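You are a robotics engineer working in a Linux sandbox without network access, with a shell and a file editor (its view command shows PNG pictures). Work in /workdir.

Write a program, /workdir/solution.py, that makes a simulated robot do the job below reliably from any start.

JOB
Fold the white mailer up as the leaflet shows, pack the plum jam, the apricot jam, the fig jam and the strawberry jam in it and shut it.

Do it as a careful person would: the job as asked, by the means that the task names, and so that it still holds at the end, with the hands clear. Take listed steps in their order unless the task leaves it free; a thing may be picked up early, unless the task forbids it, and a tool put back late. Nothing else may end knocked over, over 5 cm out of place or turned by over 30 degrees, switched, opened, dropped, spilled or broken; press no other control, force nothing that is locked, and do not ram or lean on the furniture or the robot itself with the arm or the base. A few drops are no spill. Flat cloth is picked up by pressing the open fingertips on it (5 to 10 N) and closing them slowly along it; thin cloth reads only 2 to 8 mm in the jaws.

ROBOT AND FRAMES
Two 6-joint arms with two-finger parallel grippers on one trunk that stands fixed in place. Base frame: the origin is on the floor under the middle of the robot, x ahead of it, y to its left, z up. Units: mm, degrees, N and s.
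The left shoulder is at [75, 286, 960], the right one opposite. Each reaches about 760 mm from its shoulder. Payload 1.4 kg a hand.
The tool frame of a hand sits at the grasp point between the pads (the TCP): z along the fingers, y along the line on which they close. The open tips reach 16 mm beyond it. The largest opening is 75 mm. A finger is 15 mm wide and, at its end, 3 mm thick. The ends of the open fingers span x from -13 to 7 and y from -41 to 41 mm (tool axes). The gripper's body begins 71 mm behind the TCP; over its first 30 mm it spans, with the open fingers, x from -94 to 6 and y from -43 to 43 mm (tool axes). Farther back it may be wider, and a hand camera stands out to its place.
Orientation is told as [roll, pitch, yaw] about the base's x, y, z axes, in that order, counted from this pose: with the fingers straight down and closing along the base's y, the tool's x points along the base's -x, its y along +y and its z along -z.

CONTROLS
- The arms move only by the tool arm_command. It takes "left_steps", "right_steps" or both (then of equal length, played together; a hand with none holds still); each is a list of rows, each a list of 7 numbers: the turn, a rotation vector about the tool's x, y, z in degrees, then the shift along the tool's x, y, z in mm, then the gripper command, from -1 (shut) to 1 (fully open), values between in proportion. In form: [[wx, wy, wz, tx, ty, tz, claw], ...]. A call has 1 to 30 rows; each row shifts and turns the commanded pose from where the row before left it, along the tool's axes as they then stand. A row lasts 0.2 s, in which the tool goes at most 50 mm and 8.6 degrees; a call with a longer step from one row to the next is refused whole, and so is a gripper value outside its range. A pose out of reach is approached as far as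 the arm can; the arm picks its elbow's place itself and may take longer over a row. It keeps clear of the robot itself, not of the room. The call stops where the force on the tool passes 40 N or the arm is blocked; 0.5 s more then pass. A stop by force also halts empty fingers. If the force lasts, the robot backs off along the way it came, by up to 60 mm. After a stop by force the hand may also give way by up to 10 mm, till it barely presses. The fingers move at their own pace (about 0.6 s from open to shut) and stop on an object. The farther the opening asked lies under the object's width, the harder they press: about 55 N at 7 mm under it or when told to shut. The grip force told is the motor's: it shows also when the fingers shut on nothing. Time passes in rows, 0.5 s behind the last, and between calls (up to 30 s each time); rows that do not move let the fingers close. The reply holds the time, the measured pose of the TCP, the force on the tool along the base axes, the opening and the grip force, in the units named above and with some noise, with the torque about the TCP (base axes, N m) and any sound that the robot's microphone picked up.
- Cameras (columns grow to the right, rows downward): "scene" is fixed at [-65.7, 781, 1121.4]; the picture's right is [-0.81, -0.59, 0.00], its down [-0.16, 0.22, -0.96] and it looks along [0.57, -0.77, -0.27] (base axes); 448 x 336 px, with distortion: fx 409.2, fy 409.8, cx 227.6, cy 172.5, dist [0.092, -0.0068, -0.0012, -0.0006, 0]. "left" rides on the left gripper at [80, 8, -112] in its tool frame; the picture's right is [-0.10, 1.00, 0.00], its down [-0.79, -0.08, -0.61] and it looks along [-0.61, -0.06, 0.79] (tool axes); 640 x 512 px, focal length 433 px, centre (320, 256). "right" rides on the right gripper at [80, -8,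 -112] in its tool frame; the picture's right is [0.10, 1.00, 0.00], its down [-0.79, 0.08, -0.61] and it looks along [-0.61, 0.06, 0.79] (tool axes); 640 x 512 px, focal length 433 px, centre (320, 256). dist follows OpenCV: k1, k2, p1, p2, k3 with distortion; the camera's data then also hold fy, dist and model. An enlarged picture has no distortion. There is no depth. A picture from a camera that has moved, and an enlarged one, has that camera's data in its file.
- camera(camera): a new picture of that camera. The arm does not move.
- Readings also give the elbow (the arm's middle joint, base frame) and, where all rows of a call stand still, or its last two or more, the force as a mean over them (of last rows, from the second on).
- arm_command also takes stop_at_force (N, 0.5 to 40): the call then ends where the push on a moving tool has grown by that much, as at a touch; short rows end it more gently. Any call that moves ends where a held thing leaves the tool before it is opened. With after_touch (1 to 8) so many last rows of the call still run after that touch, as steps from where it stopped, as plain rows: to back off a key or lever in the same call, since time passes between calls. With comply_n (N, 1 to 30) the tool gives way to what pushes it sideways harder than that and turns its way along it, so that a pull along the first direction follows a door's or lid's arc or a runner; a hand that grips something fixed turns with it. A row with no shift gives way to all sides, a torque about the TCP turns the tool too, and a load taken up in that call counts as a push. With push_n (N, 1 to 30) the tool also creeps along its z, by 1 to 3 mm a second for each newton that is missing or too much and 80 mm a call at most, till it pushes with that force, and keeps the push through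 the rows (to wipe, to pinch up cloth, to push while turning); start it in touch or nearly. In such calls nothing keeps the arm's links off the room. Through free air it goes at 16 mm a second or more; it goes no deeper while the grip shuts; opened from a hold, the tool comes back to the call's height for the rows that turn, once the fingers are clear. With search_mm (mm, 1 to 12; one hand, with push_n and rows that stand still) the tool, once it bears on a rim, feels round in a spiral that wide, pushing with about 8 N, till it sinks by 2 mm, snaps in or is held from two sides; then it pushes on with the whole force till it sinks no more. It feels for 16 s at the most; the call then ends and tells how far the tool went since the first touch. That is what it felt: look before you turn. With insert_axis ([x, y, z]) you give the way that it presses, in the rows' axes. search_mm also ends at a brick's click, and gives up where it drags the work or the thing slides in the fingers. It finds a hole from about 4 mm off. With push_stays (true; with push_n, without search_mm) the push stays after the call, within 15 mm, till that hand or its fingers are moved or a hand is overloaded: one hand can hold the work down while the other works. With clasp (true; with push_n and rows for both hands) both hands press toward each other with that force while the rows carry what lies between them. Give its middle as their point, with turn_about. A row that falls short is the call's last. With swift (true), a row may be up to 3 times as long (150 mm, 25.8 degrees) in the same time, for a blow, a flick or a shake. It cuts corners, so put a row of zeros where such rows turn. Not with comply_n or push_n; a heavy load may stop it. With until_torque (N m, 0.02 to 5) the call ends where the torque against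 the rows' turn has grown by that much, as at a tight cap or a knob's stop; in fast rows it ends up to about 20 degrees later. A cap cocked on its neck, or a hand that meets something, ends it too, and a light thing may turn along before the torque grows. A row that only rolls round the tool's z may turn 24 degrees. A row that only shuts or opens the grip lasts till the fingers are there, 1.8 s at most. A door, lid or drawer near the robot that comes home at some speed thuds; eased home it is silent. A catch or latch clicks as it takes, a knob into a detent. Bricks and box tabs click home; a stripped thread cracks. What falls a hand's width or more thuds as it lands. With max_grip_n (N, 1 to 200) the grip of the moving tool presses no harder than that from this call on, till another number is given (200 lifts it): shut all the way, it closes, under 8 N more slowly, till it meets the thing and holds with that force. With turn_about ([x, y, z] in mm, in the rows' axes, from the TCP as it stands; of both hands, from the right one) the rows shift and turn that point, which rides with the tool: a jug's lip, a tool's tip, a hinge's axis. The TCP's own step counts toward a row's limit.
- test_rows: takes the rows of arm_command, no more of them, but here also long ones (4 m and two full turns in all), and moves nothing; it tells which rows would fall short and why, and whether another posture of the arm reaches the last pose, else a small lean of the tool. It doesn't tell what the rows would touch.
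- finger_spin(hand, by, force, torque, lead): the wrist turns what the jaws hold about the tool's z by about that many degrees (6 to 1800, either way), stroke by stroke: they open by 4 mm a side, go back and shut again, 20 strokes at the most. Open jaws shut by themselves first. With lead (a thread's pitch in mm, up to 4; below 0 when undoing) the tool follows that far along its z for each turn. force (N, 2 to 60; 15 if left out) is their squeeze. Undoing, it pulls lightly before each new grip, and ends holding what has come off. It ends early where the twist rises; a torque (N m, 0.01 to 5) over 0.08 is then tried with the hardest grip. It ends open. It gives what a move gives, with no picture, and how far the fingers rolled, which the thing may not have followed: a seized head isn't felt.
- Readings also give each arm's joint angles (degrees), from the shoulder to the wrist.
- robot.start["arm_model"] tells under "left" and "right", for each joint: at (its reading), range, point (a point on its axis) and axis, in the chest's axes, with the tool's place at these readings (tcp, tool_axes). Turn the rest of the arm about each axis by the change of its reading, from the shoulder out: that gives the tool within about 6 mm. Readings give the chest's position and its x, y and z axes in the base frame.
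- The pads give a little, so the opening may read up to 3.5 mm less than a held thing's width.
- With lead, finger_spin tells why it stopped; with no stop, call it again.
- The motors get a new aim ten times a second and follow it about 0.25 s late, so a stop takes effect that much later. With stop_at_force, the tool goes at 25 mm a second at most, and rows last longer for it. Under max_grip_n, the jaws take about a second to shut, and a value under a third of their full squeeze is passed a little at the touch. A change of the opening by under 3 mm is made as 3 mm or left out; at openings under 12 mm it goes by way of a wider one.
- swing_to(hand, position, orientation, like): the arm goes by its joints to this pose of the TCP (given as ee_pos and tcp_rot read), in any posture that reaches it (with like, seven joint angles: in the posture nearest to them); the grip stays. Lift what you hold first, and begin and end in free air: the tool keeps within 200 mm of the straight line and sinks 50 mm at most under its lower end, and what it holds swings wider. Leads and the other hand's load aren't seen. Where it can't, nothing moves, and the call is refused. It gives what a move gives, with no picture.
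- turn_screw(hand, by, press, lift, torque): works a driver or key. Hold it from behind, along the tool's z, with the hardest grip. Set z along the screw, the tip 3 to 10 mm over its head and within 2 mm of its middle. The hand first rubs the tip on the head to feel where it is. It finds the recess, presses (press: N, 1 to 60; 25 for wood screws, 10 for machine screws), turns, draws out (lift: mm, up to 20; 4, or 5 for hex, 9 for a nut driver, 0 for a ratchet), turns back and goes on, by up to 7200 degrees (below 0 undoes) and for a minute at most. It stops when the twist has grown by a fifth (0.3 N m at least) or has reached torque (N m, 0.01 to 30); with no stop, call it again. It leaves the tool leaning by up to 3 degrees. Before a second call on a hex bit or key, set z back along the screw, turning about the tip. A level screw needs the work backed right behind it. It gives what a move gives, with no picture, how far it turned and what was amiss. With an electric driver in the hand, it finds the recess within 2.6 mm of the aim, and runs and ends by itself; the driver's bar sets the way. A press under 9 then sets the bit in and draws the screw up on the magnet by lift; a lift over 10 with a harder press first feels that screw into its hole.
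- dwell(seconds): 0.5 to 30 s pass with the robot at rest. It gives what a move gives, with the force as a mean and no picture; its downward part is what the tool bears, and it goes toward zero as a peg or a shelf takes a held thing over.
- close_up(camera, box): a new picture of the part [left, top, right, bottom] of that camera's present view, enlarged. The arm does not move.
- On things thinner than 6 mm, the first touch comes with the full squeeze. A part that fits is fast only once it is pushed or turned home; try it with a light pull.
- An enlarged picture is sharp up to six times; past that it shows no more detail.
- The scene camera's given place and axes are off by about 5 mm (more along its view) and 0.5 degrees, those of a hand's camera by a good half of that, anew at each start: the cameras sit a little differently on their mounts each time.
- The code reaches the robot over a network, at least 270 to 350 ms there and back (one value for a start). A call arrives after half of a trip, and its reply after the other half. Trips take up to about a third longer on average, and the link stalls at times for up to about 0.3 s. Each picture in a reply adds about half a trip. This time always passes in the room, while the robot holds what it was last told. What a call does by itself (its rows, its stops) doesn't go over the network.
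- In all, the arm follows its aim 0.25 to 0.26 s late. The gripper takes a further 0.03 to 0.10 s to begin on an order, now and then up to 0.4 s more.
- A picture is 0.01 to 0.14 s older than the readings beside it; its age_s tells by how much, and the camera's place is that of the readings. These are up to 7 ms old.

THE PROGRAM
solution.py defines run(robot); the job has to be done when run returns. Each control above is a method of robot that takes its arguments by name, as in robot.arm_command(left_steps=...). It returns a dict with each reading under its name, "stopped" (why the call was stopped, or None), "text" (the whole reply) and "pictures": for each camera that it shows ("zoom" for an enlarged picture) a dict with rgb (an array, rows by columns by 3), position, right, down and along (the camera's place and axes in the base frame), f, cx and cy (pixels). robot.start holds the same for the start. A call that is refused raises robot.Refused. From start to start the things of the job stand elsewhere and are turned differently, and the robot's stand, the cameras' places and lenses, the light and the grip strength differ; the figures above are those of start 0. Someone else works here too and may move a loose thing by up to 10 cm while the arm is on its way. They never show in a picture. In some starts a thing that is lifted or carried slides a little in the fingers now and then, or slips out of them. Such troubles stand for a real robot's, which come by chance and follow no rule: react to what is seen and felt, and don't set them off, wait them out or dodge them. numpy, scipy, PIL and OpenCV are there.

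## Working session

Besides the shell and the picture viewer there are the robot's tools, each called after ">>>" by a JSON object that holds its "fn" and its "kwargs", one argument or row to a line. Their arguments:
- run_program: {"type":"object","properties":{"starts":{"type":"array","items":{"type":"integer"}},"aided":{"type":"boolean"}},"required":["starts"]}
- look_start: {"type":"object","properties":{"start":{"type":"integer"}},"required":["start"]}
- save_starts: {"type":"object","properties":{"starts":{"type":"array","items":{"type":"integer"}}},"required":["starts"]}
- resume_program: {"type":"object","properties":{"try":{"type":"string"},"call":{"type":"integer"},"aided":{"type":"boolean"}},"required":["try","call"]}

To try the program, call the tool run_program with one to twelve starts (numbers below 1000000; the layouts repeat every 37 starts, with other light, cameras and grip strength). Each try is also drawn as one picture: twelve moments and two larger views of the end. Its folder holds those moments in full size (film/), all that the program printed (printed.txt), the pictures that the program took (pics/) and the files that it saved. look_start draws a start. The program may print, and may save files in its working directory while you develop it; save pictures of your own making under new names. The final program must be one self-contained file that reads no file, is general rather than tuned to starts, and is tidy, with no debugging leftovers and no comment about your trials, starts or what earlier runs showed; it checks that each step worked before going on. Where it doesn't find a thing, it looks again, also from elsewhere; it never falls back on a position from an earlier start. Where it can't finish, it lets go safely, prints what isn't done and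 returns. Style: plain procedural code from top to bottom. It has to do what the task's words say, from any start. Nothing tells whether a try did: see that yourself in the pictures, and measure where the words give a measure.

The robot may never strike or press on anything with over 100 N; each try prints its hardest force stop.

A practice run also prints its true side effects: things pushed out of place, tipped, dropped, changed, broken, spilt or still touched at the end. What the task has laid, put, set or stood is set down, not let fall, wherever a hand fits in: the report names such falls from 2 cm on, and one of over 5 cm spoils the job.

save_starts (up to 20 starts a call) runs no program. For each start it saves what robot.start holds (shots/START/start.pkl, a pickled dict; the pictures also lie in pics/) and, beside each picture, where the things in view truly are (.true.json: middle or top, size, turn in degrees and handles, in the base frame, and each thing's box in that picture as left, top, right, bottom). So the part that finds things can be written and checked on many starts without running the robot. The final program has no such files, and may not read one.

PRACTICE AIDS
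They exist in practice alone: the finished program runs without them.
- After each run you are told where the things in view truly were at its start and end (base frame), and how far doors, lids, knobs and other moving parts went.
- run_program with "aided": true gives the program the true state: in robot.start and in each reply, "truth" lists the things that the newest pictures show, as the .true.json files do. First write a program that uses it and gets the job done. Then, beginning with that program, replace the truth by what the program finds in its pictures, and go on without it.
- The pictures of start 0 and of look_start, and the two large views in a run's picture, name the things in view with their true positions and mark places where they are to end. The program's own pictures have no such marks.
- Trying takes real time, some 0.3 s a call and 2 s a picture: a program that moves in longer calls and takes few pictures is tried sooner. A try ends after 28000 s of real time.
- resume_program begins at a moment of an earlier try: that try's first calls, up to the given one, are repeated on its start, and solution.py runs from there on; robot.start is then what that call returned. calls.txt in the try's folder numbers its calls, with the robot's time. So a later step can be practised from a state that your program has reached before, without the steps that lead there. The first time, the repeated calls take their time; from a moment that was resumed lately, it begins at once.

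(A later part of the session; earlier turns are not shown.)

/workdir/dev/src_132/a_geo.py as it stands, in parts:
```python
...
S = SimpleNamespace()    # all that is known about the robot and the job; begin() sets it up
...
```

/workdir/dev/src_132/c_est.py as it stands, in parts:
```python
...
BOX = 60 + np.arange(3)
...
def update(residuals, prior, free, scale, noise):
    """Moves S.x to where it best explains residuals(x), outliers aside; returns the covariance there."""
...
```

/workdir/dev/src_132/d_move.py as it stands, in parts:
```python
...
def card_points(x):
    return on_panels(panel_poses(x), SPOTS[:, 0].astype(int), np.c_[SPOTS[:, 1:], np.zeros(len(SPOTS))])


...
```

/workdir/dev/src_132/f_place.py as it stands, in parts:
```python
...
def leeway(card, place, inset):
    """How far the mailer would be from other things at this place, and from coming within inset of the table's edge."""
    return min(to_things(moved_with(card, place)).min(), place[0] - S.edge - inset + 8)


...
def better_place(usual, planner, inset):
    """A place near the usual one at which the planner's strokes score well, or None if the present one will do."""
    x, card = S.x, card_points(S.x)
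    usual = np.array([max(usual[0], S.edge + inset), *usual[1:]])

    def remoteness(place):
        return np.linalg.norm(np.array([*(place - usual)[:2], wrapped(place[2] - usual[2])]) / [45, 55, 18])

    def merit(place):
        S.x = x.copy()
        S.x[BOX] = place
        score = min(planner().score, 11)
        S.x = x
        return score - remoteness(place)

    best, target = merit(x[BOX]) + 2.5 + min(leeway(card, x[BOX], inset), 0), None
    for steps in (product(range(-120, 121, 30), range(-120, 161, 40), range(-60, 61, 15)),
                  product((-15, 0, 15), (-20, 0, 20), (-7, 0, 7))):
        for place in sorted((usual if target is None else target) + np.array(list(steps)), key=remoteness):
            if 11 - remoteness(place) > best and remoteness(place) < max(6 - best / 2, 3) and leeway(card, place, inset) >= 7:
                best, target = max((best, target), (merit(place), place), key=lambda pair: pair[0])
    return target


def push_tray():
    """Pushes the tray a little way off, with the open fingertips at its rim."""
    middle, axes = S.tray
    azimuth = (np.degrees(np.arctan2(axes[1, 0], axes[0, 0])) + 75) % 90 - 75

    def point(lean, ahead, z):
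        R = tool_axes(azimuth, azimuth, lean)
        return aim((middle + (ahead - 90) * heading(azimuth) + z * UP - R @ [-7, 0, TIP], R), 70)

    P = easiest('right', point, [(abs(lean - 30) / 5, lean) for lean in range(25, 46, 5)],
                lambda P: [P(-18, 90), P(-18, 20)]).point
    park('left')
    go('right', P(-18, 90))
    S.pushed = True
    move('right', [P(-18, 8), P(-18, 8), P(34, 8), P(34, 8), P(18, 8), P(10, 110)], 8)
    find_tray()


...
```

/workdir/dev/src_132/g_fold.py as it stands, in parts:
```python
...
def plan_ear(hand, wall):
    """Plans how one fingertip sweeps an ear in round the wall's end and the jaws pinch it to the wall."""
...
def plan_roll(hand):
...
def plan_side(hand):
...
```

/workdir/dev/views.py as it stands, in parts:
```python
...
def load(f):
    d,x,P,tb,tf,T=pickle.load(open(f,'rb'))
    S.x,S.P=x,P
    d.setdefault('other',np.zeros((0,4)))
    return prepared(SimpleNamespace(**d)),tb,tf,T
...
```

```bash
cd /workdir; cat > dev/p27d.py <<'E'
import sys,pickle,glob,time
exec(''.join(open(f).read() for f in sorted(glob.glob('/workdir/src/[a-y]_*.py'))))
a,b=pickle.load(open(sys.argv[1],'rb')); vars(S).update(a)
x=S.x.copy(); card=card_points(x)
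print(S.tray[0].round(),S.edge)
for az in range(-42,15,7):
    print('az',az,'   x=',*[f'{X:8d}' for X in range(354,440,12)])
    for Y in range(170,280,12):
        o=[]
        for X in range(354,440,12):
            place=np.array([X,Y,az],float); S.x=x.copy(); lw=leeway(card,place,30)
            if lw<-5: o.append('       .'); continue
            S.x[BOX]=place; r=plan_roll('right').score
            if r>-15: r=min(r,plan_ear('right','back').score)
            o.append(f'{r:4.0f}/{lw:<3.0f}' if r>-15 else '       -')
        if any('/' in s for s in o): print(f'   y {Y}   ',*o)
E
(python3 dev/p27d.py runs/132_start286/cp_251.pkl > /tmp/a.txt &  python3 dev/p27d.py runs/132_start286/cp_241.pkl > /tmp/b.txt; wait); cat /tmp/a.txt; cat /tmp/b.txt
```

```text
[473. -63. 770.] 330.0
az -42    x=      354      366      378      390      402      414      426      438
az -35    x=      354      366      378      390      402      414      426      438
az -28    x=      354      366      378      390      402      414      426      438
az -21    x=      354      366      378      390      402      414      426      438
   y 194           -        -   -7/-3    -4/-1    -3/3      0/-4         .        .
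az -14    x=      354      366      378      390      402      414      426      438
   y 182           -        .   -4/-3    -2/-3         .        .        .        .
   y 194           -   -9/3     -2/7      1/1          .        .        .        .
   y 206           -   -9/14     3/16     5/4      5/-4         .        .        .
   y 218           -  -10/14     2/19     2/8      2/-0         .        -        .
   y 230           -        -  -11/23   -10/14         -        -        -        -
az -7    x=      354      366      378      390      402      414      426      438
   y 182     -11/1     -0/1          .        .        .        .        .        .
   y 194     -11/2      1/4          .        .        .        .        .        .
   y 206     -11/2      1/7      5/-1         .        .        .        .        .
   y 218     -11/2      0/10     5/1     -2/-5    -4/-4         .        .        .
   y 230     -12/2     -0/13    -0/4     -4/-2    -7/-0    -9/0          -        -
   y 242     -12/2     -1/14    -4/7     -9/2          -        -        -        -
   y 254           -   -9/14    -7/9          -        -        -        -        -
az 0    x=      354      366      378      390      402      414      426      438
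   y 182      -3/-4         .        .        .        .        .        .        .
   y 194      -1/-1         .        .        .        .        .        .        .
   y 206      -1/0          .        .        .        .        .        .        .
   y 218      -4/2     -5/-4    -6/-2         .        .        .        .        .
   y 230      -5/2    -11/0          -        -        -        -        -        -
   y 242     -10/2          -        -        -        -        -        -        -
az 7    x=      354      366      378      390      402      414      426      438
   y 206      -6/-4         .        .        .        .        .        .        .
az 14    x=      354      366      378      390      402      414      426      438
[452. -50. 770.] 330.0
az -42    x=      354      366      378      390      402      414      426      438
az -35    x=      354      366      378      390      402      414      426      438
az -28    x=      354      366      378      390      402      414      426      438
az -21    x=      354      366      378      390      402      414      426      438
az -14    x=      354      366      378      390      402      414      426      438
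   y 194           .   -9/-3         .        .        .        .        .        .
   y 206           -   -9/5          .        .        .        .        .        .
   y 218           -  -10/9      2/-2         .        .        .        .        .
   y 230           -        -  -11/4          .        .        -        .        .
az -7    x=      354      366      378      390      402      414      426      438
   y 194     -11/-5         .        .        .        .        .        .        .
   y 206     -11/-1         .        .        .        .        .        .        .
   y 218     -11/1          .        .        .        .        .        .        .
   y 230     -12/2     -0/-4    -4/-4         .        .        .        .        .
   y 242     -12/2     -1/-1    -5/-2    -8/-2   -12/-0         -        -        -
   y 254           -   -9/2          -        -        -        -        -        -
az 0    x=      354      366      378      390      402      414      426      438
   y 230      -4/-4    -4/-3         .        .        .        .        .        .
   y 242     -10/0    -11/0          -        -        -        -        -        -
az 7    x=      354      366      378      390      402      414      426      438
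az 14    x=      354      366      378      390      402      414      426      438
```

```bash
cd /workdir; python3 - <<'E'
f='src/f_place.py'; s=open(f).read()
old=s[s.index("    best, target = merit(x[BOX]) + 2.5"):s.index("def push_tray")]
new='''    def search(best, target, middle, *steps):
        for place in sorted(middle + np.array(list(product(*steps))), key=remoteness):
            if 11 - remoteness(place) > best and remoteness(place) < max(6 - best / 2, 3) and leeway(card, place, inset) >= 7:
                best, target = max((best, target), (merit(place), place), key=lambda pair: pair[0])
        return best, target

    best, target = search(merit(x[BOX]) + 2.5 + min(leeway(card, x[BOX], inset), 0), None, usual,
                          range(-120, 121, 30), range(-120, 161, 40), range(-60, 61, 15))
    if best < -4:
        best, target = search(best, target, usual, range(-48, 49, 12), range(-48, 73, 12), range(-28, 29, 7))
    return search(best, target, usual if target is None else target, (-15, 0, 15), (-20, 0, 20), (-7, 0, 7))[1]


'''
s=s.replace(old,new); open(f,'w').write(s)
E
cat > dev/p27e.py <<'E'
import sys,pickle,glob,time
exec(''.join(open(f).read() for f in sorted(glob.glob('/workdir/src/[a-y]_*.py'))))
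for f in sys.argv[1:]:
    a,b=pickle.load(open(f,'rb')); vars(S).update(a); t0=time.time()
    t=better_place((390,195,0),lambda: plan_side('right'),30)
    if t is not None: S.x[BOX]=t
    print(f,t,[round(s) for s in (plan_roll('right').score,plan_ear('right','back').score,plan_ear('right','front').score,plan_side('right').score)],round(time.time()-t0),flush=True)
E
python3 dev/p27e.py runs/132_start286/cp_241.pkl runs/132_start286/cp_251.pkl; dev/mk.sh; (timeout 400 python3 dev/dry.py $(seq 0 2 36) > /tmp/d0.txt 2>&1 & timeout 400 python3 dev/dry.py $(seq 1 2 36) > /tmp/d1.txt 2>&1; wait); cat /tmp/d0.txt /tmp/d1.txt | sort -n | cut -c1-260
```

```text
runs/132_start286/cp_241.pkl [366 219 -14] [-10, 5, 12, -10] 6
runs/132_start286/cp_251.pkl [390 219 -14] [10, 3, 14, 3] 18
0 e236 f681 t996 cpu11 >365,195,12 >360,185,62 >390,160,22 >390,195,0 >400,100,52 lid:10
1 e186 f631 t1012 cpu11 >335,195,20 >360,185,62 >375,180,22 >390,195,0 >400,100,52 lid:10
2 e286 f768 t993 cpu9 >350,215,12 >360,185,62 >390,160,22 >390,195,0 >400,100,52 lid:10
3 e286 f769 t1003 cpu10 >365,195,12 >350,215,5 >360,185,62 >390,160,22 >390,195,0 >400,100,52 lid:10
4 e336 f781 t1022 cpu11 >381,195,12 >381,235,-18 >385,200,8 >381,185,62 >390,160,22 >390,195,0 >441,100,52 lid:9
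5 e286 f766 t1007 cpu17 >350,235,12 >360,185,62 >390,200,22 >330,255,0 >390,150,10 >400,100,52 lid:10
6 e286 f758 t993 cpu10 fold_fl:4 >365,195,12 >360,185,62 >390,160,22 >390,195,0 >400,100,52 lid:10
7 e236 f687 t1002 cpu55 >335,215,4 >360,205,55 >330,200,7 >315,255,0 >390,150,10 >370,140,52 lid:10
8 e336 f791 t1032 cpu13 >s381,195 >381,235,-18 >385,200,8 >381,185,62 >390,160,22 >390,195,0 >441,100,52 lid:9
9 e286 f787 t985 cpu11 >365,195,12 >360,185,62 >390,180,22 >375,195,-7 >400,100,52 lid:10
10 e236 f720 t992 cpu11 >350,215,12 >360,185,62 >390,160,22 >390,195,0 [fold_ear r thing-4] >400,100,52 lid:10
11 e286 f743 t1002 cpu13 >350,215,12 >360,185,62 >375,200,15 >375,215,-8 >390,150,10 >400,120,52 lid:10
12 e186 f645 t1008 cpu9 >350,215,19 >360,185,62 >390,160,22 >390,195,0 >400,100,52 lid:10
13 e336 f781 t1003 cpu11 fold_fl:3 >381,195,12 >385,200,8 >381,185,62 >390,160,22 >390,195,0 >441,100,52 lid:9
14 e186 f654 t1004 cpu10 >350,215,12 >360,185,62 >390,160,22 >390,195,0 >400,100,52 lid:10
15 e236 f752 t991 cpu9 >350,215,12 >360,185,62 >390,160,22 >390,195,0 >400,100,52 lid:10
16 e336 f781 t1023 cpu14 >s381,195 >381,235,-18 >385,200,8 >381,185,62 >390,160,22 >390,195,0 >441,100,52 lid:9
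17 e336 f781 t1020 cpu16 >381,235,-18 >385,200,8 >381,185,62 >390,180,22 >390,215,-7 >390,150,10 >441,100,52 lid:9
18 e186 f631 t1000 cpu10 >335,195,20 >360,185,62 >375,180,22 >390,195,0 >400,100,52 lid:10
19 e236 f681 t1008 cpu11 >365,195,12 >350,215,5 >360,185,62 >390,160,22 >375,215,0 >400,100,52 lid:10
20 e336 f781 t1008 cpu11 >381,235,-18 >385,200,8 >381,185,62 >390,160,22 >390,195,0 >441,100,52 lid:9
21 e336 f781 t1025 cpu14 >381,195,12 >381,195,12 >385,200,8 >381,185,62 >390,160,22 >390,215,0 [fold_ear r thing-4] >441,100,52 lid:9
22 e336 f781 t1021 cpu12 >381,195,12 >381,235,-18 >385,200,8 >381,185,62 >390,160,22 >390,195,0 >441,100,52 lid:9
23 e286 f731 t996 cpu9 >350,215,12 >360,185,62 >390,160,22 >390,195,0 >400,100,52 lid:10
24 e236 f681 t984 cpu10 >360,185,62 >390,160,22 >390,195,0 >400,100,52 lid:10
25 e236 f695 t980 cpu11 >360,185,62 >390,160,22 >390,195,0 >400,100,52 lid:10
26 e236 f681 t1002 cpu9 >365,195,12 >360,185,62 >390,160,22 >390,195,0 >400,100,52 lid:10
27 e336 f781 t1094 cpu35 >381,235,-18 >385,260,30 >381,205,69 >405,240,30 >378,219,-14 [push_tray r thing-9] PUSH-21 >390,215,-15 [fold_ear r thing-3] roll_or:4 >390,150,10 >441,160,37 >441,160,60 lid:10
28 e336 f781 t1007 cpu12 >381,235,-18 >385,200,8 >381,185,62 >390,160,22 >390,195,0 >441,100,52 lid:9
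29 e286 f731 t994 cpu9 >350,215,12 >360,185,62 >390,160,22 >375,195,0 >400,100,52 lid:10
30 e336 f797 t1020 cpu13 >381,195,12 >381,235,-18 >385,200,8 >381,185,62 >390,160,22 >390,215,0 >441,100,52 lid:9
31 e336 f781 t1000 cpu11 >381,235,-18 >385,200,8 >381,185,62 >390,200,22 >390,195,0 >441,100,52 lid:9
32 e336 f781 t1040 cpu15 >s381,195 >381,195,12 >381,235,-18 >385,200,8 >381,185,62 >390,160,22 >390,195,0 >441,100,52 lid:9
33 e286 f773 t990 cpu10 >365,195,12 >360,185,62 >390,160,22 >390,195,0 >400,100,52 lid:10
34 e286 f731 t1007 cpu14 >350,215,12 >360,185,62 >390,160,22 >390,195,-8 >390,150,10 >400,100,52 lid:10
35 e286 f731 t989 cpu10 >350,215,12 >360,185,62 >390,160,22 >375,195,0 >400,100,52 lid:10
36 e286 f747 t1000 cpu10 >350,215,12 >360,185,62 >390,160,22 >390,195,0 >400,100,52 lid:10
```

```bash
cd /workdir; python3 - <<'E'
f='src/f_place.py'; s=open(f).read()
s=s.replace("    if best < -4:\n        best, target = search(","    if best < -4 and S.pushed:\n        best, target = search(")
s=s.replace('''    """A place near the usual one at which the planner's strokes score well, or None if the present one will do."""''','''    """A place near the usual one at which the planner's strokes score well, or None if the present one will do.

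    Where room is short even with the tray pushed off, it is sought on a closer grid too.
    """''')
open(f,'w').write(s)
E
python3 dev/p27e.py runs/132_start286/cp_241.pkl runs/132_start286/cp_251.pkl; dev/mk.sh; timeout 400 python3 dev/dry.py 27 7; ls -d runs/*_start{27,64,101,138,175,212,249,286} 2>/dev/null
```

```text
runs/132_start286/cp_241.pkl None [-15, -15, -5, -15] 5
runs/132_start286/cp_251.pkl [390 219 -14] [10, 3, 14, 3] 19
27 e336 f781 t1070 cpu24 >381,235,-18 >385,260,30 >381,205,69 >405,240,30 [push_tray r thing-9] PUSH-21 >390,215,-15 [fold_ear r thing-3] roll_or:4 >390,150,10 >441,160,37 >441,160,60 lid:10
7 e236 f687 t1002 cpu41 >335,215,4 >360,205,55 >330,200,7 >315,255,0 >390,150,10 >370,140,52 lid:10
runs/089_start138
runs/097_start175
runs/102_start212
runs/109_start249
runs/120_start286
runs/132_start286
```

>>> {"fn": "run_program", "kwargs": {
  "starts": [286,27,64,101,175,7,44,42,48,54,58,47],
  "aided": true
}}

```text
start 286: the program ran to its end; ended at 1341 s after 491 calls; force stops 0; side effects: none; picture: runs/133_start286/film.png
truly, at the start (base frame, mm): white mailer middle [434.0, 295.0, 771.0], turned -106.0 degrees; plum jam middle [510.0, -39.0, 799.0], turned 170.0 degrees; white mailer inside top [438.0, 294.0, 773.0], turned -106.0 degrees; apricot jam middle [435.0, -9.0, 799.0], turned 146.0 degrees; fig jam middle [406.0, -84.0, 799.0], turned 170.0 degrees; strawberry jam middle [481.0, -113.0, 799.0], turned 146.0 degrees; white mailer right front ear middle [320.0, 212.0, 771.0], turned to -0.0 degrees (shut 90.0, open 0.0); white mailer right wall top middle [392.0, 146.0, 771.0], turned to 0.0 degrees (shut 90.0, open 0.0); white mailer right outer wall middle [401.0, 180.0, 771.0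], turned to -0.0 degrees (shut 90.0, open 0.0); white mailer right inner wall middle [383.0, 113.0, 771.0], turned to 0.0 degrees (shut 90.0, open 0.0); white mailer front wall middle [348.0, 319.0, 771.0], turned to 0.0 degrees (shut 90.0, open 0.0); white mailer right back ear middle [488.0, 165.0, 771.0], turned to 0.0 degrees (shut 90.0, open 0.0); white mailer back wall middle [520.0, 271.0, 771.0], turned to -0.0 degrees (shut 90.0, open 0.0); white mailer left front ear middle [379.0, 425.0, 771.0], turned to -0.0 degrees (shut 90.0, open 0.0); white mailer left outer wall middle [466.0, 411.0, 771.0], turned to -0.0 degrees (shut 90.0, open 0.0); white mailer right lid wing middle [577.0, 151.0, 771.0], turned to 0.0 degrees (shut 90.0, open 0.0)
truly, at the end (base frame, mm): white mailer left wall top middle [372.0, 186.0, 835.0], turned to 87.9 degrees (shut 90.0, open 0.0); white mailer left lid wing middle [380.0, 183.0, 809.0], turned to 89.1 degrees (shut 90.0, open 0.0); white mailer lid middle [446.0, 143.0, 832.0], turned to 91.4 degrees (shut 90.0, open 0.0); white mailer left outer wall middle [370.0, 188.0, 803.0], turned to 89.6 degrees (shut 90.0, open 0.0); white mailer back wall middle [475.0, 192.0, 803.0], turned to 91.0 degrees (shut 90.0, open 0.0); white mailer tuck flap middle [418.0, 96.0, 802.0], turned to 88.2 degrees (shut 90.0, open 0.0); white mailer front wall middle [416.0, 93.0, 803.0], turned to 89.3 degrees (shut 90.0, open 0.0); white mailer right wall top middle [519.0, 99.0, 835.0], turned to 89.9 degrees (shut 90.0, open 0.0); white mailer right inner wall middle [516.0, 101.0, 804.0], turned to 89.5 degrees (shut 90.0, open 0.0); white mailer right outer wall middle [522.0, 97.0, 803.0], turned to 89.6 degrees (shut 90.0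, open 0.0); jam tray middle [483.0, -72.0, 776.0], turned 159.0 degrees
truly, parts that move: white mailer right front ear turns from 90 (shut) to 0 (open) degrees: -0 at the start, -58.4 to 169.1 on the way, 89.5 at the end; white mailer right wall top turns from 90 (shut) to 0 (open) degrees: 0 at the start, -0.5 to 91.4 on the way, 89.9 at the end; white mailer right outer wall turns from 90 (shut) to 0 (open) degrees: -0 at the start, -0.2 to 90.4 on the way, 89.6 at the end; white mailer right inner wall turns from 90 (shut) to 0 (open) degrees: 0 at the start, 0 to 133 on the way, 89.5 at the end; white mailer front wall turns from 90 (shut) to 0 (open) degrees: 0 at the start, 0 to 157.5 on the way, 89.3 at the end; white mailer right back ear turns from 90 (shut) to 0 (open) degrees: 0 at the start, -77 to 172 on the way, 89.5 at the end; white mailer back wall turns from 90 (shut) to 0 (open) degrees: -0 at the start, -0.6 to 160.9 on the way, 91 at the end; white mailer left front ear turns from 90 (shut) to 0 (open) degrees: -0 at the start, -58.4 to 168.7 on the way, 89.5 at the end

start 27: the program ran to its end; ended at 1460 s after 527 calls; force stops 0; side effects: none; picture: runs/133_start27/film.png
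truly, at the start (base frame, mm): white mailer middle [434.0, 295.0, 771.0], turned -106.0 degrees; plum jam middle [510.0, -39.0, 799.0], turned 170.0 degrees; white mailer inside top [438.0, 294.0, 773.0], turned -106.0 degrees; apricot jam middle [435.0, -9.0, 799.0], turned 146.0 degrees; fig jam middle [406.0, -84.0, 799.0], turned 170.0 degrees; strawberry jam middle [481.0, -113.0, 799.0], turned 146.0 degrees; white mailer right front ear middle [320.0, 212.0, 771.0], turned to -0.0 degrees (shut 90.0, open 0.0); white mailer front wall middle [348.0, 319.0, 771.0], turned to 0.0 degrees (shut 90.0, open 0.0); white mailer right outer wall middle [401.0, 180.0, 771.0], turned to -0.0 degrees (shut 90.0, open 0.0); white mailer right wall top middle [392.0, 146.0, 771.0], turned to 0.0 degrees (shut 90.0, open 0.0); white mailer right inner wall middle [383.0, 113.0, 771.0], turned to 0.0 degrees (shut 90.0, open 0.0); white mailer right back ear middle [488.0, 165.0, 771.0], turned to 0.0 degrees (shut 90.0, open 0.0); white mailer back wall middle [520.0, 271.0, 771.0], turned to -0.0 degrees (shut 90.0, open 0.0); white mailer left front ear middle [379.0, 425.0, 771.0], turned to -0.0 degrees (shut 90.0, open 0.0); white mailer left outer wall middle [466.0, 411.0, 771.0], turned to -0.0 degrees (shut 90.0, open 0.0); white mailer left wall top middle [476.0, 444.0, 771.0], turned to 0.0 degrees (shut 90.0, open 0.0)
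truly, at the end (base frame, mm): white mailer left wall top middle [372.0, 192.0, 835.0], turned to 89.0 degrees (shut 90.0, open 0.0); white mailer left lid wing middle [379.0, 188.0, 809.0], turned to 89.5 degrees (shut 90.0, open 0.0); white mailer lid middle [445.0, 148.0, 832.0], turned to 91.5 degrees (shut 90.0, open 0.0); white mailer left outer wall middle [369.0, 193.0, 803.0], turned to 89.6 degrees (shut 90.0, open 0.0); white mailer back wall middle [474.0, 196.0, 803.0], turned to 90.9 degrees (shut 90.0, open 0.0); white mailer tuck flap middle [417.0, 101.0, 802.0], turned to 88.1 degrees (shut 90.0, open 0.0); white mailer front wall middle [415.0, 98.0, 803.0], turned to 89.4 degrees (shut 90.0, open 0.0); white mailer right wall top middle [518.0, 104.0, 835.0], turned to 88.0 degrees (shut 90.0, open 0.0); white mailer right inner wall middle [515.0, 106.0, 804.0], turned to 91.4 degrees (shut 90.0, open 0.0); white mailer right outer wall middle [521.0, 102.0, 803.0], turned to 89.6 degrees (shut 90.0, open 0.0); jam tray middle [479.0, -76.0, 776.0], turned 160.0 degrees
truly, parts that move: white mailer right front ear turns from 90 (shut) to 0 (open) degrees: -0 at the start, -61.3 to 167.2 on the way, 89.5 at the end; white mailer front wall turns from 90 (shut) to 0 (open) degrees: 0 at the start, 0 to 158.4 on the way, 89.4 at the end; white mailer right outer wall turns from 90 (shut) to 0 (open) degrees: -0 at the start, -0.1 to 90.5 on the way, 89.6 at the end; white mailer right wall top turns from 90 (shut) to 0 (open) degrees: 0 at the start, -0.2 to 89.6 on the way, 88 at the end; white mailer right inner wall turns from 90 (shut) to 0 (open) degrees: 0 at the start, 0 to 131.3 on the way, 91.4 at the end; white mailer right back ear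 turns from 90 (shut) to 0 (open) degrees: 0 at the start, -76.8 to 172 on the way, 89.5 at the end; white mailer back wall turns from 90 (shut) to 0 (open) degrees: -0 at the start, -0.2 to 160.7 on the way, 90.9 at the end; white mailer left front ear turns from 90 (shut) to 0 (open) degrees: -0 at the start, -61.3 to 167 on the way, 89.5 at the end

start 64: the program ran to its end; ended at 1428 s after 526 calls; force stops 0; side effects: none; picture: runs/133_start64/film.png
truly, at the start (base frame, mm): white mailer middle [434.0, 295.0, 771.0], turned -106.0 degrees; plum jam middle [510.0, -39.0, 799.0], turned 170.0 degrees; white mailer inside top [438.0, 294.0, 773.0], turned -106.0 degrees; apricot jam middle [435.0, -9.0, 799.0], turned 146.0 degrees; fig jam middle [406.0, -84.0, 799.0], turned 170.0 degrees; strawberry jam middle [481.0, -113.0, 799.0], turned 146.0 degrees; white mailer right front ear middle [320.0, 212.0, 771.0], turned to -0.0 degrees (shut 90.0, open 0.0); white mailer right wall top middle [392.0, 146.0, 771.0], turned to 0.0 degrees (shut 90.0, open 0.0); white mailer right inner wall middle [383.0, 113.0, 771.0], turned to 0.0 degrees (shut 90.0, open 0.0); white mailer right outer wall middle [401.0, 180.0, 771.0], turned to -0.0 degrees (shut 90.0, open 0.0); white mailer front wall middle [348.0, 319.0, 771.0], turned to 0.0 degrees (shut 90.0, open 0.0); white mailer right back ear middle [488.0, 165.0, 771.0], turned to 0.0 degrees (shut 90.0, open 0.0); white mailer back wall middle [520.0, 271.0, 771.0], turned to -0.0 degrees (shut 90.0, open 0.0); white mailer left front ear middle [379.0, 425.0, 771.0], turned to -0.0 degrees (shut 90.0, open 0.0); jam tray middle [458.0, -61.0, 776.0], turned 158.0 degrees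; white mailer right lid wing middle [577.0, 151.0, 771.0], turned to 0.0 degrees (shut 90.0, open 0.0)
truly, at the end (base frame, mm): white mailer left wall top middle [370.0, 141.0, 835.0], turned to 88.1 degrees (shut 90.0, open 0.0); white mailer lid middle [448.0, 108.0, 832.0], turned to 91.2 degrees (shut 90.0, open 0.0); white mailer left back ear middle [383.0, 170.0, 801.0], turned to 89.5 degrees (shut 90.0, open 0.0); white mailer left lid wing middle [378.0, 139.0, 809.0], turned to 89.1 degrees (shut 90.0, open 0.0); white mailer left outer wall middle [367.0, 143.0, 803.0], turned to 89.6 degrees (shut 90.0, open 0.0); white mailer back wall middle [471.0, 159.0, 803.0], turned to 91.2 degrees (shut 90.0, open 0.0); white mailer tuck flap middle [426.0, 57.0, 802.0], turned to 88.4 degrees (shut 90.0, open 0.0); white mailer front wall middle [425.0, 54.0, 803.0], turned to 89.2 degrees (shut 90.0, open 0.0); white mailer right wall top middle [526.0, 73.0, 835.0], turned to 88.6 degrees (shut 90.0, open 0.0); white mailer right inner wall middle [523.0, 75.0, 804.0], turned to 90.7 degrees (shut 90.0, open 0.0); white mailer right outer wall middle [529.0, 72.0, 803.0], turned to 89.6 degrees (shut 90.0, open 0.0); jam tray middle [480.0, -76.0, 776.0], turned 159.0 degrees
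truly, parts that move: white mailer right front ear turns from 90 (shut) to 0 (open) degrees: -0 at the start, -75.6 to 166.8 on the way, 89.5 at the end; white mailer right wall top turns from 90 (shut) to 0 (open) degrees: 0 at the start, -0.2 to 90.8 on the way, 88.6 at the end; white mailer right inner wall turns from 90 (shut) to 0 (open) degrees: 0 at the start, 0 to 130.5 on the way, 90.7 at the end; white mailer right outer wall turns from 90 (shut) to 0 (open) degrees: -0 at the start, -0.3 to 90.5 on the way, 89.6 at the end; white mailer front wall turns from 90 (shut) to 0 (open) degrees: 0 at the start, 0 to 160.5 on the way, 89.2 at the end; white mailer right back ear turns from 90 (shut) to 0 (open) degrees: 0 at the start, -76.1 to 172 on the way, 89.5 at the end; white mailer back wall turns from 90 (shut) to 0 (open) degrees: -0 at the start, -0.2 to 160.7 on the way, 91.2 at the end; white mailer left front ear turns from 90 (shut) to 0 (open) degrees: -0 at the start, -75.6 to 167.3 on the way, 89.5 at the end

start 101: the program ran to its end; ended at 1430 s after 533 calls; force stops 0; side effects: none; picture: runs/133_start101/film.png
truly, at the start (base frame, mm): white mailer middle [434.0, 295.0, 771.0], turned -106.0 degrees; plum jam middle [510.0, -39.0, 799.0], turned 170.0 degrees; white mailer inside top [438.0, 294.0, 773.0], turned -106.0 degrees; apricot jam middle [435.0, -9.0, 799.0], turned 146.0 degrees; fig jam middle [406.0, -84.0, 799.0], turned 170.0 degrees; strawberry jam middle [481.0, -113.0, 799.0], turned 146.0 degrees; white mailer right front ear middle [320.0, 212.0, 771.0], turned to -0.0 degrees (shut 90.0, open 0.0); white mailer front wall middle [348.0, 319.0, 771.0], turned to 0.0 degrees (shut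 90.0, open 0.0); white mailer right outer wall middle [401.0, 180.0, 771.0], turned to -0.0 degrees (shut 90.0, open 0.0); white mailer right wall top middle [392.0, 146.0, 771.0], turned to 0.0 degrees (shut 90.0, open 0.0); white mailer right inner wall middle [383.0, 113.0, 771.0], turned to 0.0 degrees (shut 90.0, open 0.0); white mailer left front ear middle [379.0, 425.0, 771.0], turned to -0.0 degrees (shut 90.0, open 0.0); white mailer right back ear middle [488.0, 165.0, 771.0], turned to 0.0 degrees (shut 90.0, open 0.0); white mailer back wall middle [520.0, 271.0, 771.0], turned to -0.0 degrees (shut 90.0, open 0.0); white mailer left outer wall middle [466.0, 411.0, 771.0], turned to -0.0 degrees (shut 90.0, open 0.0); white mailer left wall top middle [476.0, 444.0, 771.0], turned to 0.0 degrees (shut 90.0, open 0.0)
truly, at the end (base frame, mm): white mailer left wall top middle [377.0, 188.0, 835.0], turned to 88.6 degrees (shut 90.0, open 0.0); white mailer left lid wing middle [384.0, 185.0, 809.0], turned to 89.1 degrees (shut 90.0, open 0.0); white mailer lid middle [450.0, 144.0, 832.0], turned to 91.5 degrees (shut 90.0, open 0.0); white mailer left outer wall middle [374.0, 190.0, 803.0], turned to 89.6 degrees (shut 90.0, open 0.0); white mailer back wall middle [479.0, 193.0, 803.0], turned to 90.9 degrees (shut 90.0, open 0.0); white mailer tuck flap middle [421.0, 97.0, 802.0], turned to 88.1 degrees (shut 90.0, open 0.0); white mailer front wall middle [420.0, 94.0, 803.0], turned to 89.3 degrees (shut 90.0, open 0.0); white mailer right wall top middle [523.0, 100.0, 834.0], turned to 91.0 degrees (shut 90.0, open 0.0); white mailer right inner wall middle [519.0, 102.0, 803.0], turned to 88.4 degrees (shut 90.0, open 0.0); white mailer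 right outer wall middle [525.0, 98.0, 803.0], turned to 89.6 degrees (shut 90.0, open 0.0); jam tray middle [485.0, -76.0, 776.0], turned 157.0 degrees
truly, parts that move: white mailer right front ear turns from 90 (shut) to 0 (open) degrees: -0 at the start, -60.9 to 169.1 on the way, 89.5 at the end; white mailer front wall turns from 90 (shut) to 0 (open) degrees: 0 at the start, 0 to 158.3 on the way, 89.3 at the end; white mailer right outer wall turns from 90 (shut) to 0 (open) degrees: -0 at the start, -0.2 to 90.4 on the way, 89.6 at the end; white mailer right wall top turns from 90 (shut) to 0 (open) degrees: 0 at the start, -0.4 to 92.4 on the way, 91 at the end; white mailer right inner wall turns from 90 (shut) to 0 (open) degrees: 0 at the start, 0 to 133.1 on the way, 88.4 at the end; white mailer left front ear turns from 90 (shut) to 0 (open) degrees: -0 at the start, -60.9 to 167.8 on the way, 89.5 at the end; white mailer right back ear turns from 90 (shut) to 0 (open) degrees: 0 at the start, -76.7 to 172 on the way, 89.5 at the end; white mailer back wall turns from 90 (shut) to 0 (open) degrees: -0 at the start, -0.4 to 160.8 on the way, 90.9 at the end

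start 175: the program ran to its end; ended at 1437 s after 527 calls; force stops 0; side effects: none; picture: runs/133_start175/film.png
truly, at the start (base frame, mm): white mailer middle [434.0, 295.0, 771.0], turned -106.0 degrees; plum jam middle [510.0, -39.0, 799.0], turned 170.0 degrees; white mailer inside top [438.0, 294.0, 773.0], turned -106.0 degrees; apricot jam middle [435.0, -9.0, 799.0], turned 146.0 degrees; fig jam middle [406.0, -84.0, 799.0], turned 170.0 degrees; strawberry jam middle [481.0, -113.0, 799.0], turned 146.0 degrees; white mailer right front ear middle [320.0, 212.0, 771.0], turned to -0.0 degrees (shut 90.0, open 0.0); white mailer right wall top middle [392.0, 146.0, 771.0], turned to 0.0 degrees (shut 90.0, open 0.0); white mailer right outer wall middle [401.0, 180.0, 771.0], turned to -0.0 degrees (shut 90.0, open 0.0); white mailer right inner wall middle [383.0, 113.0, 771.0], turned to 0.0 degrees (shut 90.0, open 0.0); white mailer front wall middle [348.0, 319.0, 771.0], turned to 0.0 degrees (shut 90.0, open 0.0); white mailer right back ear middle [488.0, 165.0, 771.0], turned to 0.0 degrees (shut 90.0, open 0.0); white mailer back wall middle [520.0, 271.0, 771.0], turned to -0.0 degrees (shut 90.0, open 0.0); white mailer left front ear middle [379.0, 425.0, 771.0], turned to -0.0 degrees (shut 90.0, open 0.0); white mailer right lid wing middle [577.0, 151.0, 771.0], turned to 0.0 degrees (shut 90.0, open 0.0); jam tray middle [458.0, -61.0, 776.0], turned 158.0 degrees
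truly, at the end (base frame, mm): white mailer left wall top middle [375.0, 170.0, 835.0], turned to 89.7 degrees (shut 90.0, open 0.0); white mailer left lid wing middle [383.0, 167.0, 809.0], turned to 89.1 degrees (shut 90.0, open 0.0); white mailer lid middle [449.0, 126.0, 832.0], turned to 91.4 degrees (shut 90.0, open 0.0); white mailer left outer wall middle [372.0, 172.0, 803.0], turned to 89.6 degrees (shut 90.0, open 0.0); white mailer back wall middle [478.0, 175.0, 803.0], turned to 91.0 degrees (shut 90.0, open 0.0); white mailer tuck flap middle [420.0, 79.0, 802.0], turned to 88.2 degrees (shut 90.0, open 0.0); white mailer front wall middle [419.0, 76.0, 803.0], turned to 89.3 degrees (shut 90.0, open 0.0); white mailer right wall top middle [521.0, 82.0, 835.0], turned to 89.9 degrees (shut 90.0, open 0.0); white mailer right inner wall middle [518.0, 84.0, 804.0], turned to 89.4 degrees (shut 90.0, open 0.0); white mailer right outer wall middle [524.0, 80.0, 803.0], turned to 89.6 degrees (shut 90.0, open 0.0); jam tray middle [481.0, -86.0, 776.0], turned 150.0 degrees
truly, parts that move: white mailer right front ear turns from 90 (shut) to 0 (open) degrees: -0 at the start, -62.9 to 166.9 on the way, 89.5 at the end; white mailer right wall top turns from 90 (shut) to 0 (open) degrees: 0 at the start, -0.3 to 91.5 on the way, 89.9 at the end; white mailer right outer wall turns from 90 (shut) to 0 (open) degrees: -0 at the start, -0.2 to 90.5 on the way, 89.6 at the end; white mailer right inner wall turns from 90 (shut) to 0 (open) degrees: 0 at the start, 0 to 130.6 on the way, 89.4 at the end; white mailer front wall turns from 90 (shut) to 0 (open) degrees: 0 at the start, 0 to 158.9 on the way, 89.3 at the end; white mailer right back ear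 turns from 90 (shut) to 0 (open) degrees: 0 at the start, -76.2 to 172 on the way, 89.5 at the end; white mailer back wall turns from 90 (shut) to 0 (open) degrees: -0 at the start, -0.2 to 160.7 on the way, 91 at the end; white mailer left front ear turns from 90 (shut) to 0 (open) degrees: -0 at the start, -62.9 to 171.4 on the way, 89.5 at the end

start 7: the program ran to its end; ended at 1352 s after 493 calls; force stops 0; side effects: none; picture: runs/133_start7/film.png
truly, at the start (base frame, mm): white mailer middle [376.0, 319.0, 771.0], turned -111.0 degrees; plum jam middle [455.0, -19.0, 799.0], turned -107.0 degrees; white mailer inside top [380.0, 317.0, 773.0], turned -111.0 degrees; apricot jam middle [416.0, -89.0, 799.0], turned -131.0 degrees; fig jam middle [486.0, -128.0, 799.0], turned -107.0 degrees; strawberry jam middle [525.0, -58.0, 799.0], turned -131.0 degrees; white mailer right outer wall middle [333.0, 207.0, 771.0], turned to -0.0 degrees (shut 90.0, open 0.0); white mailer right wall top middle [320.0, 174.0, 771.0], turned to 0.0 degrees (shut 90.0, open 0.0); white mailer right front ear middle [254.0, 247.0, 771.0], turned to -0.0 degrees (shut 90.0, open 0.0); white mailer right inner wall middle [308.0, 142.0, 771.0], turned to 0.0 degrees (shut 90.0, open 0.0); white mailer right back ear middle [418.0, 184.0, 771.0], turned to 0.0 degrees (shut 90.0, open 0.0); white mailer front wall middle [293.0, 350.0, 771.0], turned to 0.0 degrees (shut 90.0, open 0.0); white mailer back wall middle [459.0, 286.0, 771.0], turned to -0.0 degrees (shut 90.0, open 0.0); white mailer right lid wing middle [505.0, 161.0, 771.0], turned to 0.0 degrees (shut 90.0, open 0.0); white mailer left front ear middle [334.0, 453.0, 771.0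], turned to -0.0 degrees (shut 90.0, open 0.0); white mailer left outer wall middle [419.0, 430.0, 771.0], turned to -0.0 degrees (shut 90.0, open 0.0)
truly, at the end (base frame, mm): white mailer left wall top middle [310.0, 187.0, 835.0], turned to 88.3 degrees (shut 90.0, open 0.0); white mailer left lid wing middle [317.0, 182.0, 809.0], turned to 89.1 degrees (shut 90.0, open 0.0); white mailer lid middle [377.0, 134.0, 832.0], turned to 91.5 degrees (shut 90.0, open 0.0); white mailer left outer wall middle [307.0, 189.0, 803.0], turned to 89.6 degrees (shut 90.0, open 0.0); white mailer back wall middle [412.0, 178.0, 803.0], turned to 90.9 degrees (shut 90.0, open 0.0); white mailer tuck flap middle [342.0, 91.0, 802.0], turned to 88.1 degrees (shut 90.0, open 0.0); white mailer front wall middle [340.0, 88.0, 803.0], turned to 89.4 degrees (shut 90.0, open 0.0); white mailer right wall top middle [443.0, 80.0, 835.0], turned to 89.1 degrees (shut 90.0, open 0.0); white mailer right inner wall middle [440.0, 83.0, 804.0], turned to 90.2 degrees (shut 90.0, open 0.0); white mailer right outer wall middle [446.0, 78.0, 803.0], turned to 89.6 degrees (shut 90.0, open 0.0); jam tray middle [470.0, -76.0, 776.0], turned -118.0 degrees
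truly, parts that move: white mailer right outer wall turns from 90 (shut) to 0 (open) degrees: -0 at the start, -0.1 to 90.5 on the way, 89.6 at the end; white mailer right wall top turns from 90 (shut) to 0 (open) degrees: 0 at the start, -0.5 to 90.6 on the way, 89.1 at the end; white mailer right front ear turns from 90 (shut) to 0 (open) degrees: -0 at the start, -63.8 to 172 on the way, 89.5 at the end; white mailer right inner wall turns from 90 (shut) to 0 (open) degrees: 0 at the start, 0 to 132.6 on the way, 90.2 at the end; white mailer right back ear turns from 90 (shut) to 0 (open) degrees: 0 at the start, -77 to 172 on the way, 89.5 at the end; white mailer front wall turns from 90 (shut) to 0 (open) degrees: 0 at the start, 0 to 159 on the way, 89.4 at the end; white mailer back wall turns from 90 (shut) to 0 (open) degrees: -0 at the start, -0.1 to 160.9 on the way, 90.9 at the end; white mailer right lid wing turns from 90 (shut) to 0 (open) degrees: 0 at the start, 0 to 166 on the way, 91.7 at the end

start 44: the program ran to its end; ended at 1322 s after 486 calls; force stops 0; side effects: none; picture: runs/133_start44/film.png
truly, at the start (base frame, mm): white mailer middle [376.0, 319.0, 771.0], turned -111.0 degrees; plum jam middle [455.0, -19.0, 799.0], turned -107.0 degrees; white mailer inside top [380.0, 317.0, 773.0], turned -111.0 degrees; apricot jam middle [416.0, -89.0, 799.0], turned -131.0 degrees; fig jam middle [486.0, -128.0, 799.0], turned -107.0 degrees; strawberry jam middle [525.0, -58.0, 799.0], turned -131.0 degrees; white mailer right outer wall middle [333.0, 207.0, 771.0], turned to -0.0 degrees (shut 90.0, open 0.0); white mailer right wall top middle [320.0, 174.0, 771.0], turned to 0.0 degrees (shut 90.0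, open 0.0); white mailer right front ear middle [254.0, 247.0, 771.0], turned to -0.0 degrees (shut 90.0, open 0.0); white mailer right back ear middle [418.0, 184.0, 771.0], turned to 0.0 degrees (shut 90.0, open 0.0); white mailer front wall middle [293.0, 350.0, 771.0], turned to 0.0 degrees (shut 90.0, open 0.0); white mailer right inner wall middle [308.0, 142.0, 771.0], turned to 0.0 degrees (shut 90.0, open 0.0); white mailer back wall middle [459.0, 286.0, 771.0], turned to -0.0 degrees (shut 90.0, open 0.0); white mailer right lid wing middle [505.0, 161.0, 771.0], turned to 0.0 degrees (shut 90.0, open 0.0); white mailer left outer wall middle [419.0, 430.0, 771.0], turned to -0.0 degrees (shut 90.0, open 0.0); white mailer lid middle [541.0, 255.0, 771.0], turned to 0.0 degrees (shut 90.0, open 0.0)
truly, at the end (base frame, mm): white mailer left wall top middle [304.0, 187.0, 835.0], turned to 89.8 degrees (shut 90.0, open 0.0); white mailer left lid wing middle [311.0, 183.0, 809.0], turned to 89.1 degrees (shut 90.0, open 0.0); white mailer lid middle [371.0, 134.0, 832.0], turned to 91.5 degrees (shut 90.0, open 0.0); white mailer left outer wall middle [302.0, 189.0, 803.0], turned to 89.6 degrees (shut 90.0, open 0.0); white mailer back wall middle [406.0, 178.0, 803.0], turned to 90.9 degrees (shut 90.0, open 0.0); white mailer tuck flap middle [336.0, 91.0, 802.0], turned to 88.1 degrees (shut 90.0, open 0.0); white mailer front wall middle [334.0, 89.0, 803.0], turned to 89.4 degrees (shut 90.0, open 0.0); white mailer right wall top middle [436.0, 80.0, 835.0], turned to 89.9 degrees (shut 90.0, open 0.0); white mailer right lid wing middle [431.0, 86.0, 809.0], turned to 90.1 degrees (shut 90.0, open 0.0); white mailer right inner wall middle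 [433.0, 82.0, 804.0], turned to 89.4 degrees (shut 90.0, open 0.0); white mailer right outer wall middle [439.0, 77.0, 803.0], turned to 89.6 degrees (shut 90.0, open 0.0); jam tray middle [470.0, -74.0, 776.0], turned -119.0 degrees
truly, parts that move: white mailer right outer wall turns from 90 (shut) to 0 (open) degrees: -0 at the start, -0.1 to 90.4 on the way, 89.6 at the end; white mailer right wall top turns from 90 (shut) to 0 (open) degrees: 0 at the start, -0.1 to 91.5 on the way, 89.9 at the end; white mailer right front ear turns from 90 (shut) to 0 (open) degrees: -0 at the start, -54 to 172 on the way, 89.5 at the end; white mailer right back ear turns from 90 (shut) to 0 (open) degrees: 0 at the start, -77 to 172 on the way, 89.5 at the end; white mailer front wall turns from 90 (shut) to 0 (open) degrees: 0 at the start, 0 to 156.3 on the way, 89.4 at the end; white mailer right inner wall turns from 90 (shut) to 0 (open) degrees: 0 at the start, 0 to 130.1 on the way, 89.4 at the end; white mailer back wall turns from 90 (shut) to 0 (open) degrees: -0 at the start, -0.2 to 160.9 on the way, 90.9 at the end; white mailer right lid wing turns from 90 (shut) to 0 (open) degrees: 0 at the start, 0 to 166.4 on the way, 90.1 at the end

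start 42: the program ran to its end; ended at 1276 s after 480 calls; force stops 1, the hardest at 43 N; side effects: none; picture: runs/133_start42/film.png
truly, at the start (base frame, mm): white mailer middle [453.0, 264.0, 771.0], turned -88.0 degrees; plum jam middle [400.0, -58.0, 799.0], turned -105.0 degrees; white mailer inside top [457.0, 264.0, 773.0], turned -88.0 degrees; apricot jam middle [364.0, -130.0, 799.0], turned -129.0 degrees; fig jam middle [436.0, -166.0, 799.0], turned -105.0 degrees; strawberry jam middle [472.0, -94.0, 799.0], turned -129.0 degrees; white mailer right front ear middle [370.0, 150.0, 771.0], turned to -0.0 degrees (shut 90.0, open 0.0); white mailer front wall middle [364.0, 260.0, 771.0], turned to 0.0 degrees (shut 90.0, open 0.0); white mailer right outer wall middle [458.0, 144.0, 771.0], turned to -0.0 degrees (shut 90.0, open 0.0); white mailer right wall top middle [459.0, 109.0, 771.0], turned to 0.0 degrees (shut 90.0, open 0.0); white mailer right inner wall middle [461.0, 75.0, 771.0], turned to 0.0 degrees (shut 90.0, open 0.0); white mailer left front ear middle [361.0, 370.0, 771.0], turned to -0.0 degrees (shut 90.0, open 0.0); white mailer right back ear middle [545.0, 157.0, 771.0], turned to -0.0 degrees (shut 90.0, open 0.0); white mailer left outer wall middle [448.0, 384.0, 771.0], turned to -0.0 degrees (shut 90.0, open 0.0); white mailer back wall middle [542.0, 267.0, 771.0], turned to -0.0 degrees (shut 90.0, open 0.0); white mailer left wall top middle [447.0, 418.0, 771.0], turned to 0.0 degrees (shut 90.0, open 0.0)
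truly, at the end (base frame, mm): white mailer left wall top middle [344.0, 159.0, 835.0], turned to 89.9 degrees (shut 90.0, open 0.0); white mailer left lid wing middle [351.0, 156.0, 809.0], turned to 89.1 degrees (shut 90.0, open 0.0); white mailer lid middle [412.0, 108.0, 832.0], turned to 91.5 degrees (shut 90.0, open 0.0); white mailer left outer wall middle [341.0, 161.0, 803.0], turned to 89.6 degrees (shut 90.0, open 0.0); white mailer back wall middle [446.0, 153.0, 803.0], turned to 90.9 degrees (shut 90.0, open 0.0); white mailer tuck flap middle [379.0, 64.0, 802.0], turned to 88.1 degrees (shut 90.0, open 0.0); white mailer front wall middle [377.0, 62.0, 803.0], turned to 89.3 degrees (shut 90.0, open 0.0); white mailer right wall top middle [480.0, 56.0, 835.0], turned to 89.6 degrees (shut 90.0, open 0.0); white mailer right lid wing middle [474.0, 62.0, 809.0], turned to 89.8 degrees (shut 90.0, open 0.0); white mailer right inner wall middle [477.0, 59.0, 804.0], turned to 89.7 degrees (shut 90.0, open 0.0); white mailer right outer wall middle [482.0, 54.0, 803.0], turned to 89.6 degrees (shut 90.0, open 0.0); jam tray middle [418.0, -112.0, 776.0], turned -117.0 degrees
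truly, parts that move: white mailer right front ear turns from 90 (shut) to 0 (open) degrees: -0 at the start, -55.3 to 167 on the way, 89.5 at the end; white mailer front wall turns from 90 (shut) to 0 (open) degrees: 0 at the start, 0 to 156.6 on the way, 89.3 at the end; white mailer right outer wall turns from 90 (shut) to 0 (open) degrees: -0 at the start, -0.1 to 90.5 on the way, 89.6 at the end; white mailer right wall top turns from 90 (shut) to 0 (open) degrees: 0 at the start, -1.3 to 91.1 on the way, 89.6 at the end; white mailer right inner wall turns from 90 (shut) to 0 (open) degrees: 0 at the start, 0 to 130.1 on the way, 89.7 at the end; white mailer left front ear turns from 90 (shut) to 0 (open) degrees: -0 at the start, -55.3 to 170.3 on the way, 89.5 at the end; white mailer right back ear turns from 90 (shut) to 0 (open) degrees: -0 at the start, -40.7 to 172 on the way, 89.5 at the end; white mailer left outer wall turns from 90 (shut) to 0 (open) degrees: -0 at the start, -0.6 to 90.4 on the way, 89.6 at the end

start 48: the program ran to its end; ended at 1277 s after 492 calls; force stops 0; side effects: none; picture: runs/133_start48/film.png
truly, at the start (base frame, mm): white mailer middle [433.0, 265.0, 771.0], turned -68.0 degrees; plum jam middle [564.0, -121.0, 799.0], turned 106.0 degrees; white mailer inside top [437.0, 266.0, 773.0], turned -68.0 degrees; apricot jam middle [559.0, -42.0, 799.0], turned 82.0 degrees; fig jam middle [479.0, -47.0, 799.0], turned 106.0 degrees; strawberry jam middle [484.0, -127.0, 799.0], turned 82.0 degrees; white mailer front wall middle [351.0, 232.0, 771.0], turned to 0.0 degrees (shut 90.0, open 0.0); white mailer left front ear middle [311.0, 335.0, 771.0], turned to -0.0 degrees (shut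 90.0, open 0.0); white mailer right front ear middle [393.0, 130.0, 771.0], turned to -0.0 degrees (shut 90.0, open 0.0); white mailer left outer wall middle [389.0, 376.0, 771.0], turned to -0.0 degrees (shut 90.0, open 0.0); white mailer right outer wall middle [478.0, 153.0, 771.0], turned to -0.0 degrees (shut 90.0, open 0.0); white mailer left wall top middle [377.0, 409.0, 771.0], turned to 0.0 degrees (shut 90.0, open 0.0); white mailer right wall top middle [490.0, 121.0, 771.0], turned to -0.0 degrees (shut 90.0, open 0.0); white mailer back wall middle [516.0, 298.0, 771.0], turned to -0.0 degrees (shut 90.0, open 0.0); white mailer left inner wall middle [364.0, 441.0, 771.0], turned to 0.0 degrees (shut 90.0, open 0.0); white mailer right inner wall middle [503.0, 89.0, 771.0], turned to 0.0 degrees (shut 90.0, open 0.0)
truly, at the end (base frame, mm): white mailer left wall top middle [343.0, 168.0, 835.0], turned to 89.6 degrees (shut 90.0, open 0.0); white mailer left lid wing middle [349.0, 164.0, 809.0], turned to 89.1 degrees (shut 90.0, open 0.0); white mailer lid middle [410.0, 115.0, 832.0], turned to 91.5 degrees (shut 90.0, open 0.0); white mailer left outer wall middle [340.0, 170.0, 803.0], turned to 89.6 degrees (shut 90.0, open 0.0); white mailer back wall middle [445.0, 159.0, 803.0], turned to 90.9 degrees (shut 90.0, open 0.0); white mailer tuck flap middle [375.0, 72.0, 802.0], turned to 88.1 degrees (shut 90.0, open 0.0); white mailer front wall middle [373.0, 70.0, 803.0], turned to 89.3 degrees (shut 90.0, open 0.0); white mailer right wall top middle [476.0, 62.0, 835.0], turned to 89.8 degrees (shut 90.0, open 0.0); white mailer right lid wing middle [470.0, 68.0, 809.0], turned to 90.3 degrees (shut 90.0, open 0.0); white mailer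 right inner wall middle [473.0, 64.0, 804.0], turned to 89.5 degrees (shut 90.0, open 0.0); white mailer right outer wall middle [478.0, 60.0, 803.0], turned to 89.6 degrees (shut 90.0, open 0.0); jam tray middle [521.0, -84.0, 776.0], turned 94.0 degrees
truly, parts that move: white mailer front wall turns from 90 (shut) to 0 (open) degrees: 0 at the start, 0 to 156.5 on the way, 89.3 at the end; white mailer left front ear turns from 90 (shut) to 0 (open) degrees: -0 at the start, -54.8 to 167.4 on the way, 89.5 at the end; white mailer right front ear turns from 90 (shut) to 0 (open) degrees: -0 at the start, -54.8 to 166.4 on the way, 89.5 at the end; white mailer left outer wall turns from 90 (shut) to 0 (open) degrees: -0 at the start, -1.1 to 90 on the way, 89.6 at the end; white mailer right outer wall turns from 90 (shut) to 0 (open) degrees: -0 at the start, -0.2 to 90.4 on the way, 89.6 at the end; white mailer left wall top turns from 90 (shut) to 0 (open) degrees: 0 at the start, -0.8 to 96.8 on the way, 89.6 at the end; white mailer right wall top turns from 90 (shut) to 0 (open) degrees: -0 at the start, -0.8 to 91.2 on the way, 89.8 at the end; white mailer back wall turns from 90 (shut) to 0 (open) degrees: -0 at the start, -0.1 to 160.9 on the way, 90.9 at the end

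start 54: the program ran to its end; ended at 1265 s after 477 calls; force stops 0; side effects: none; picture: runs/133_start54/film.png
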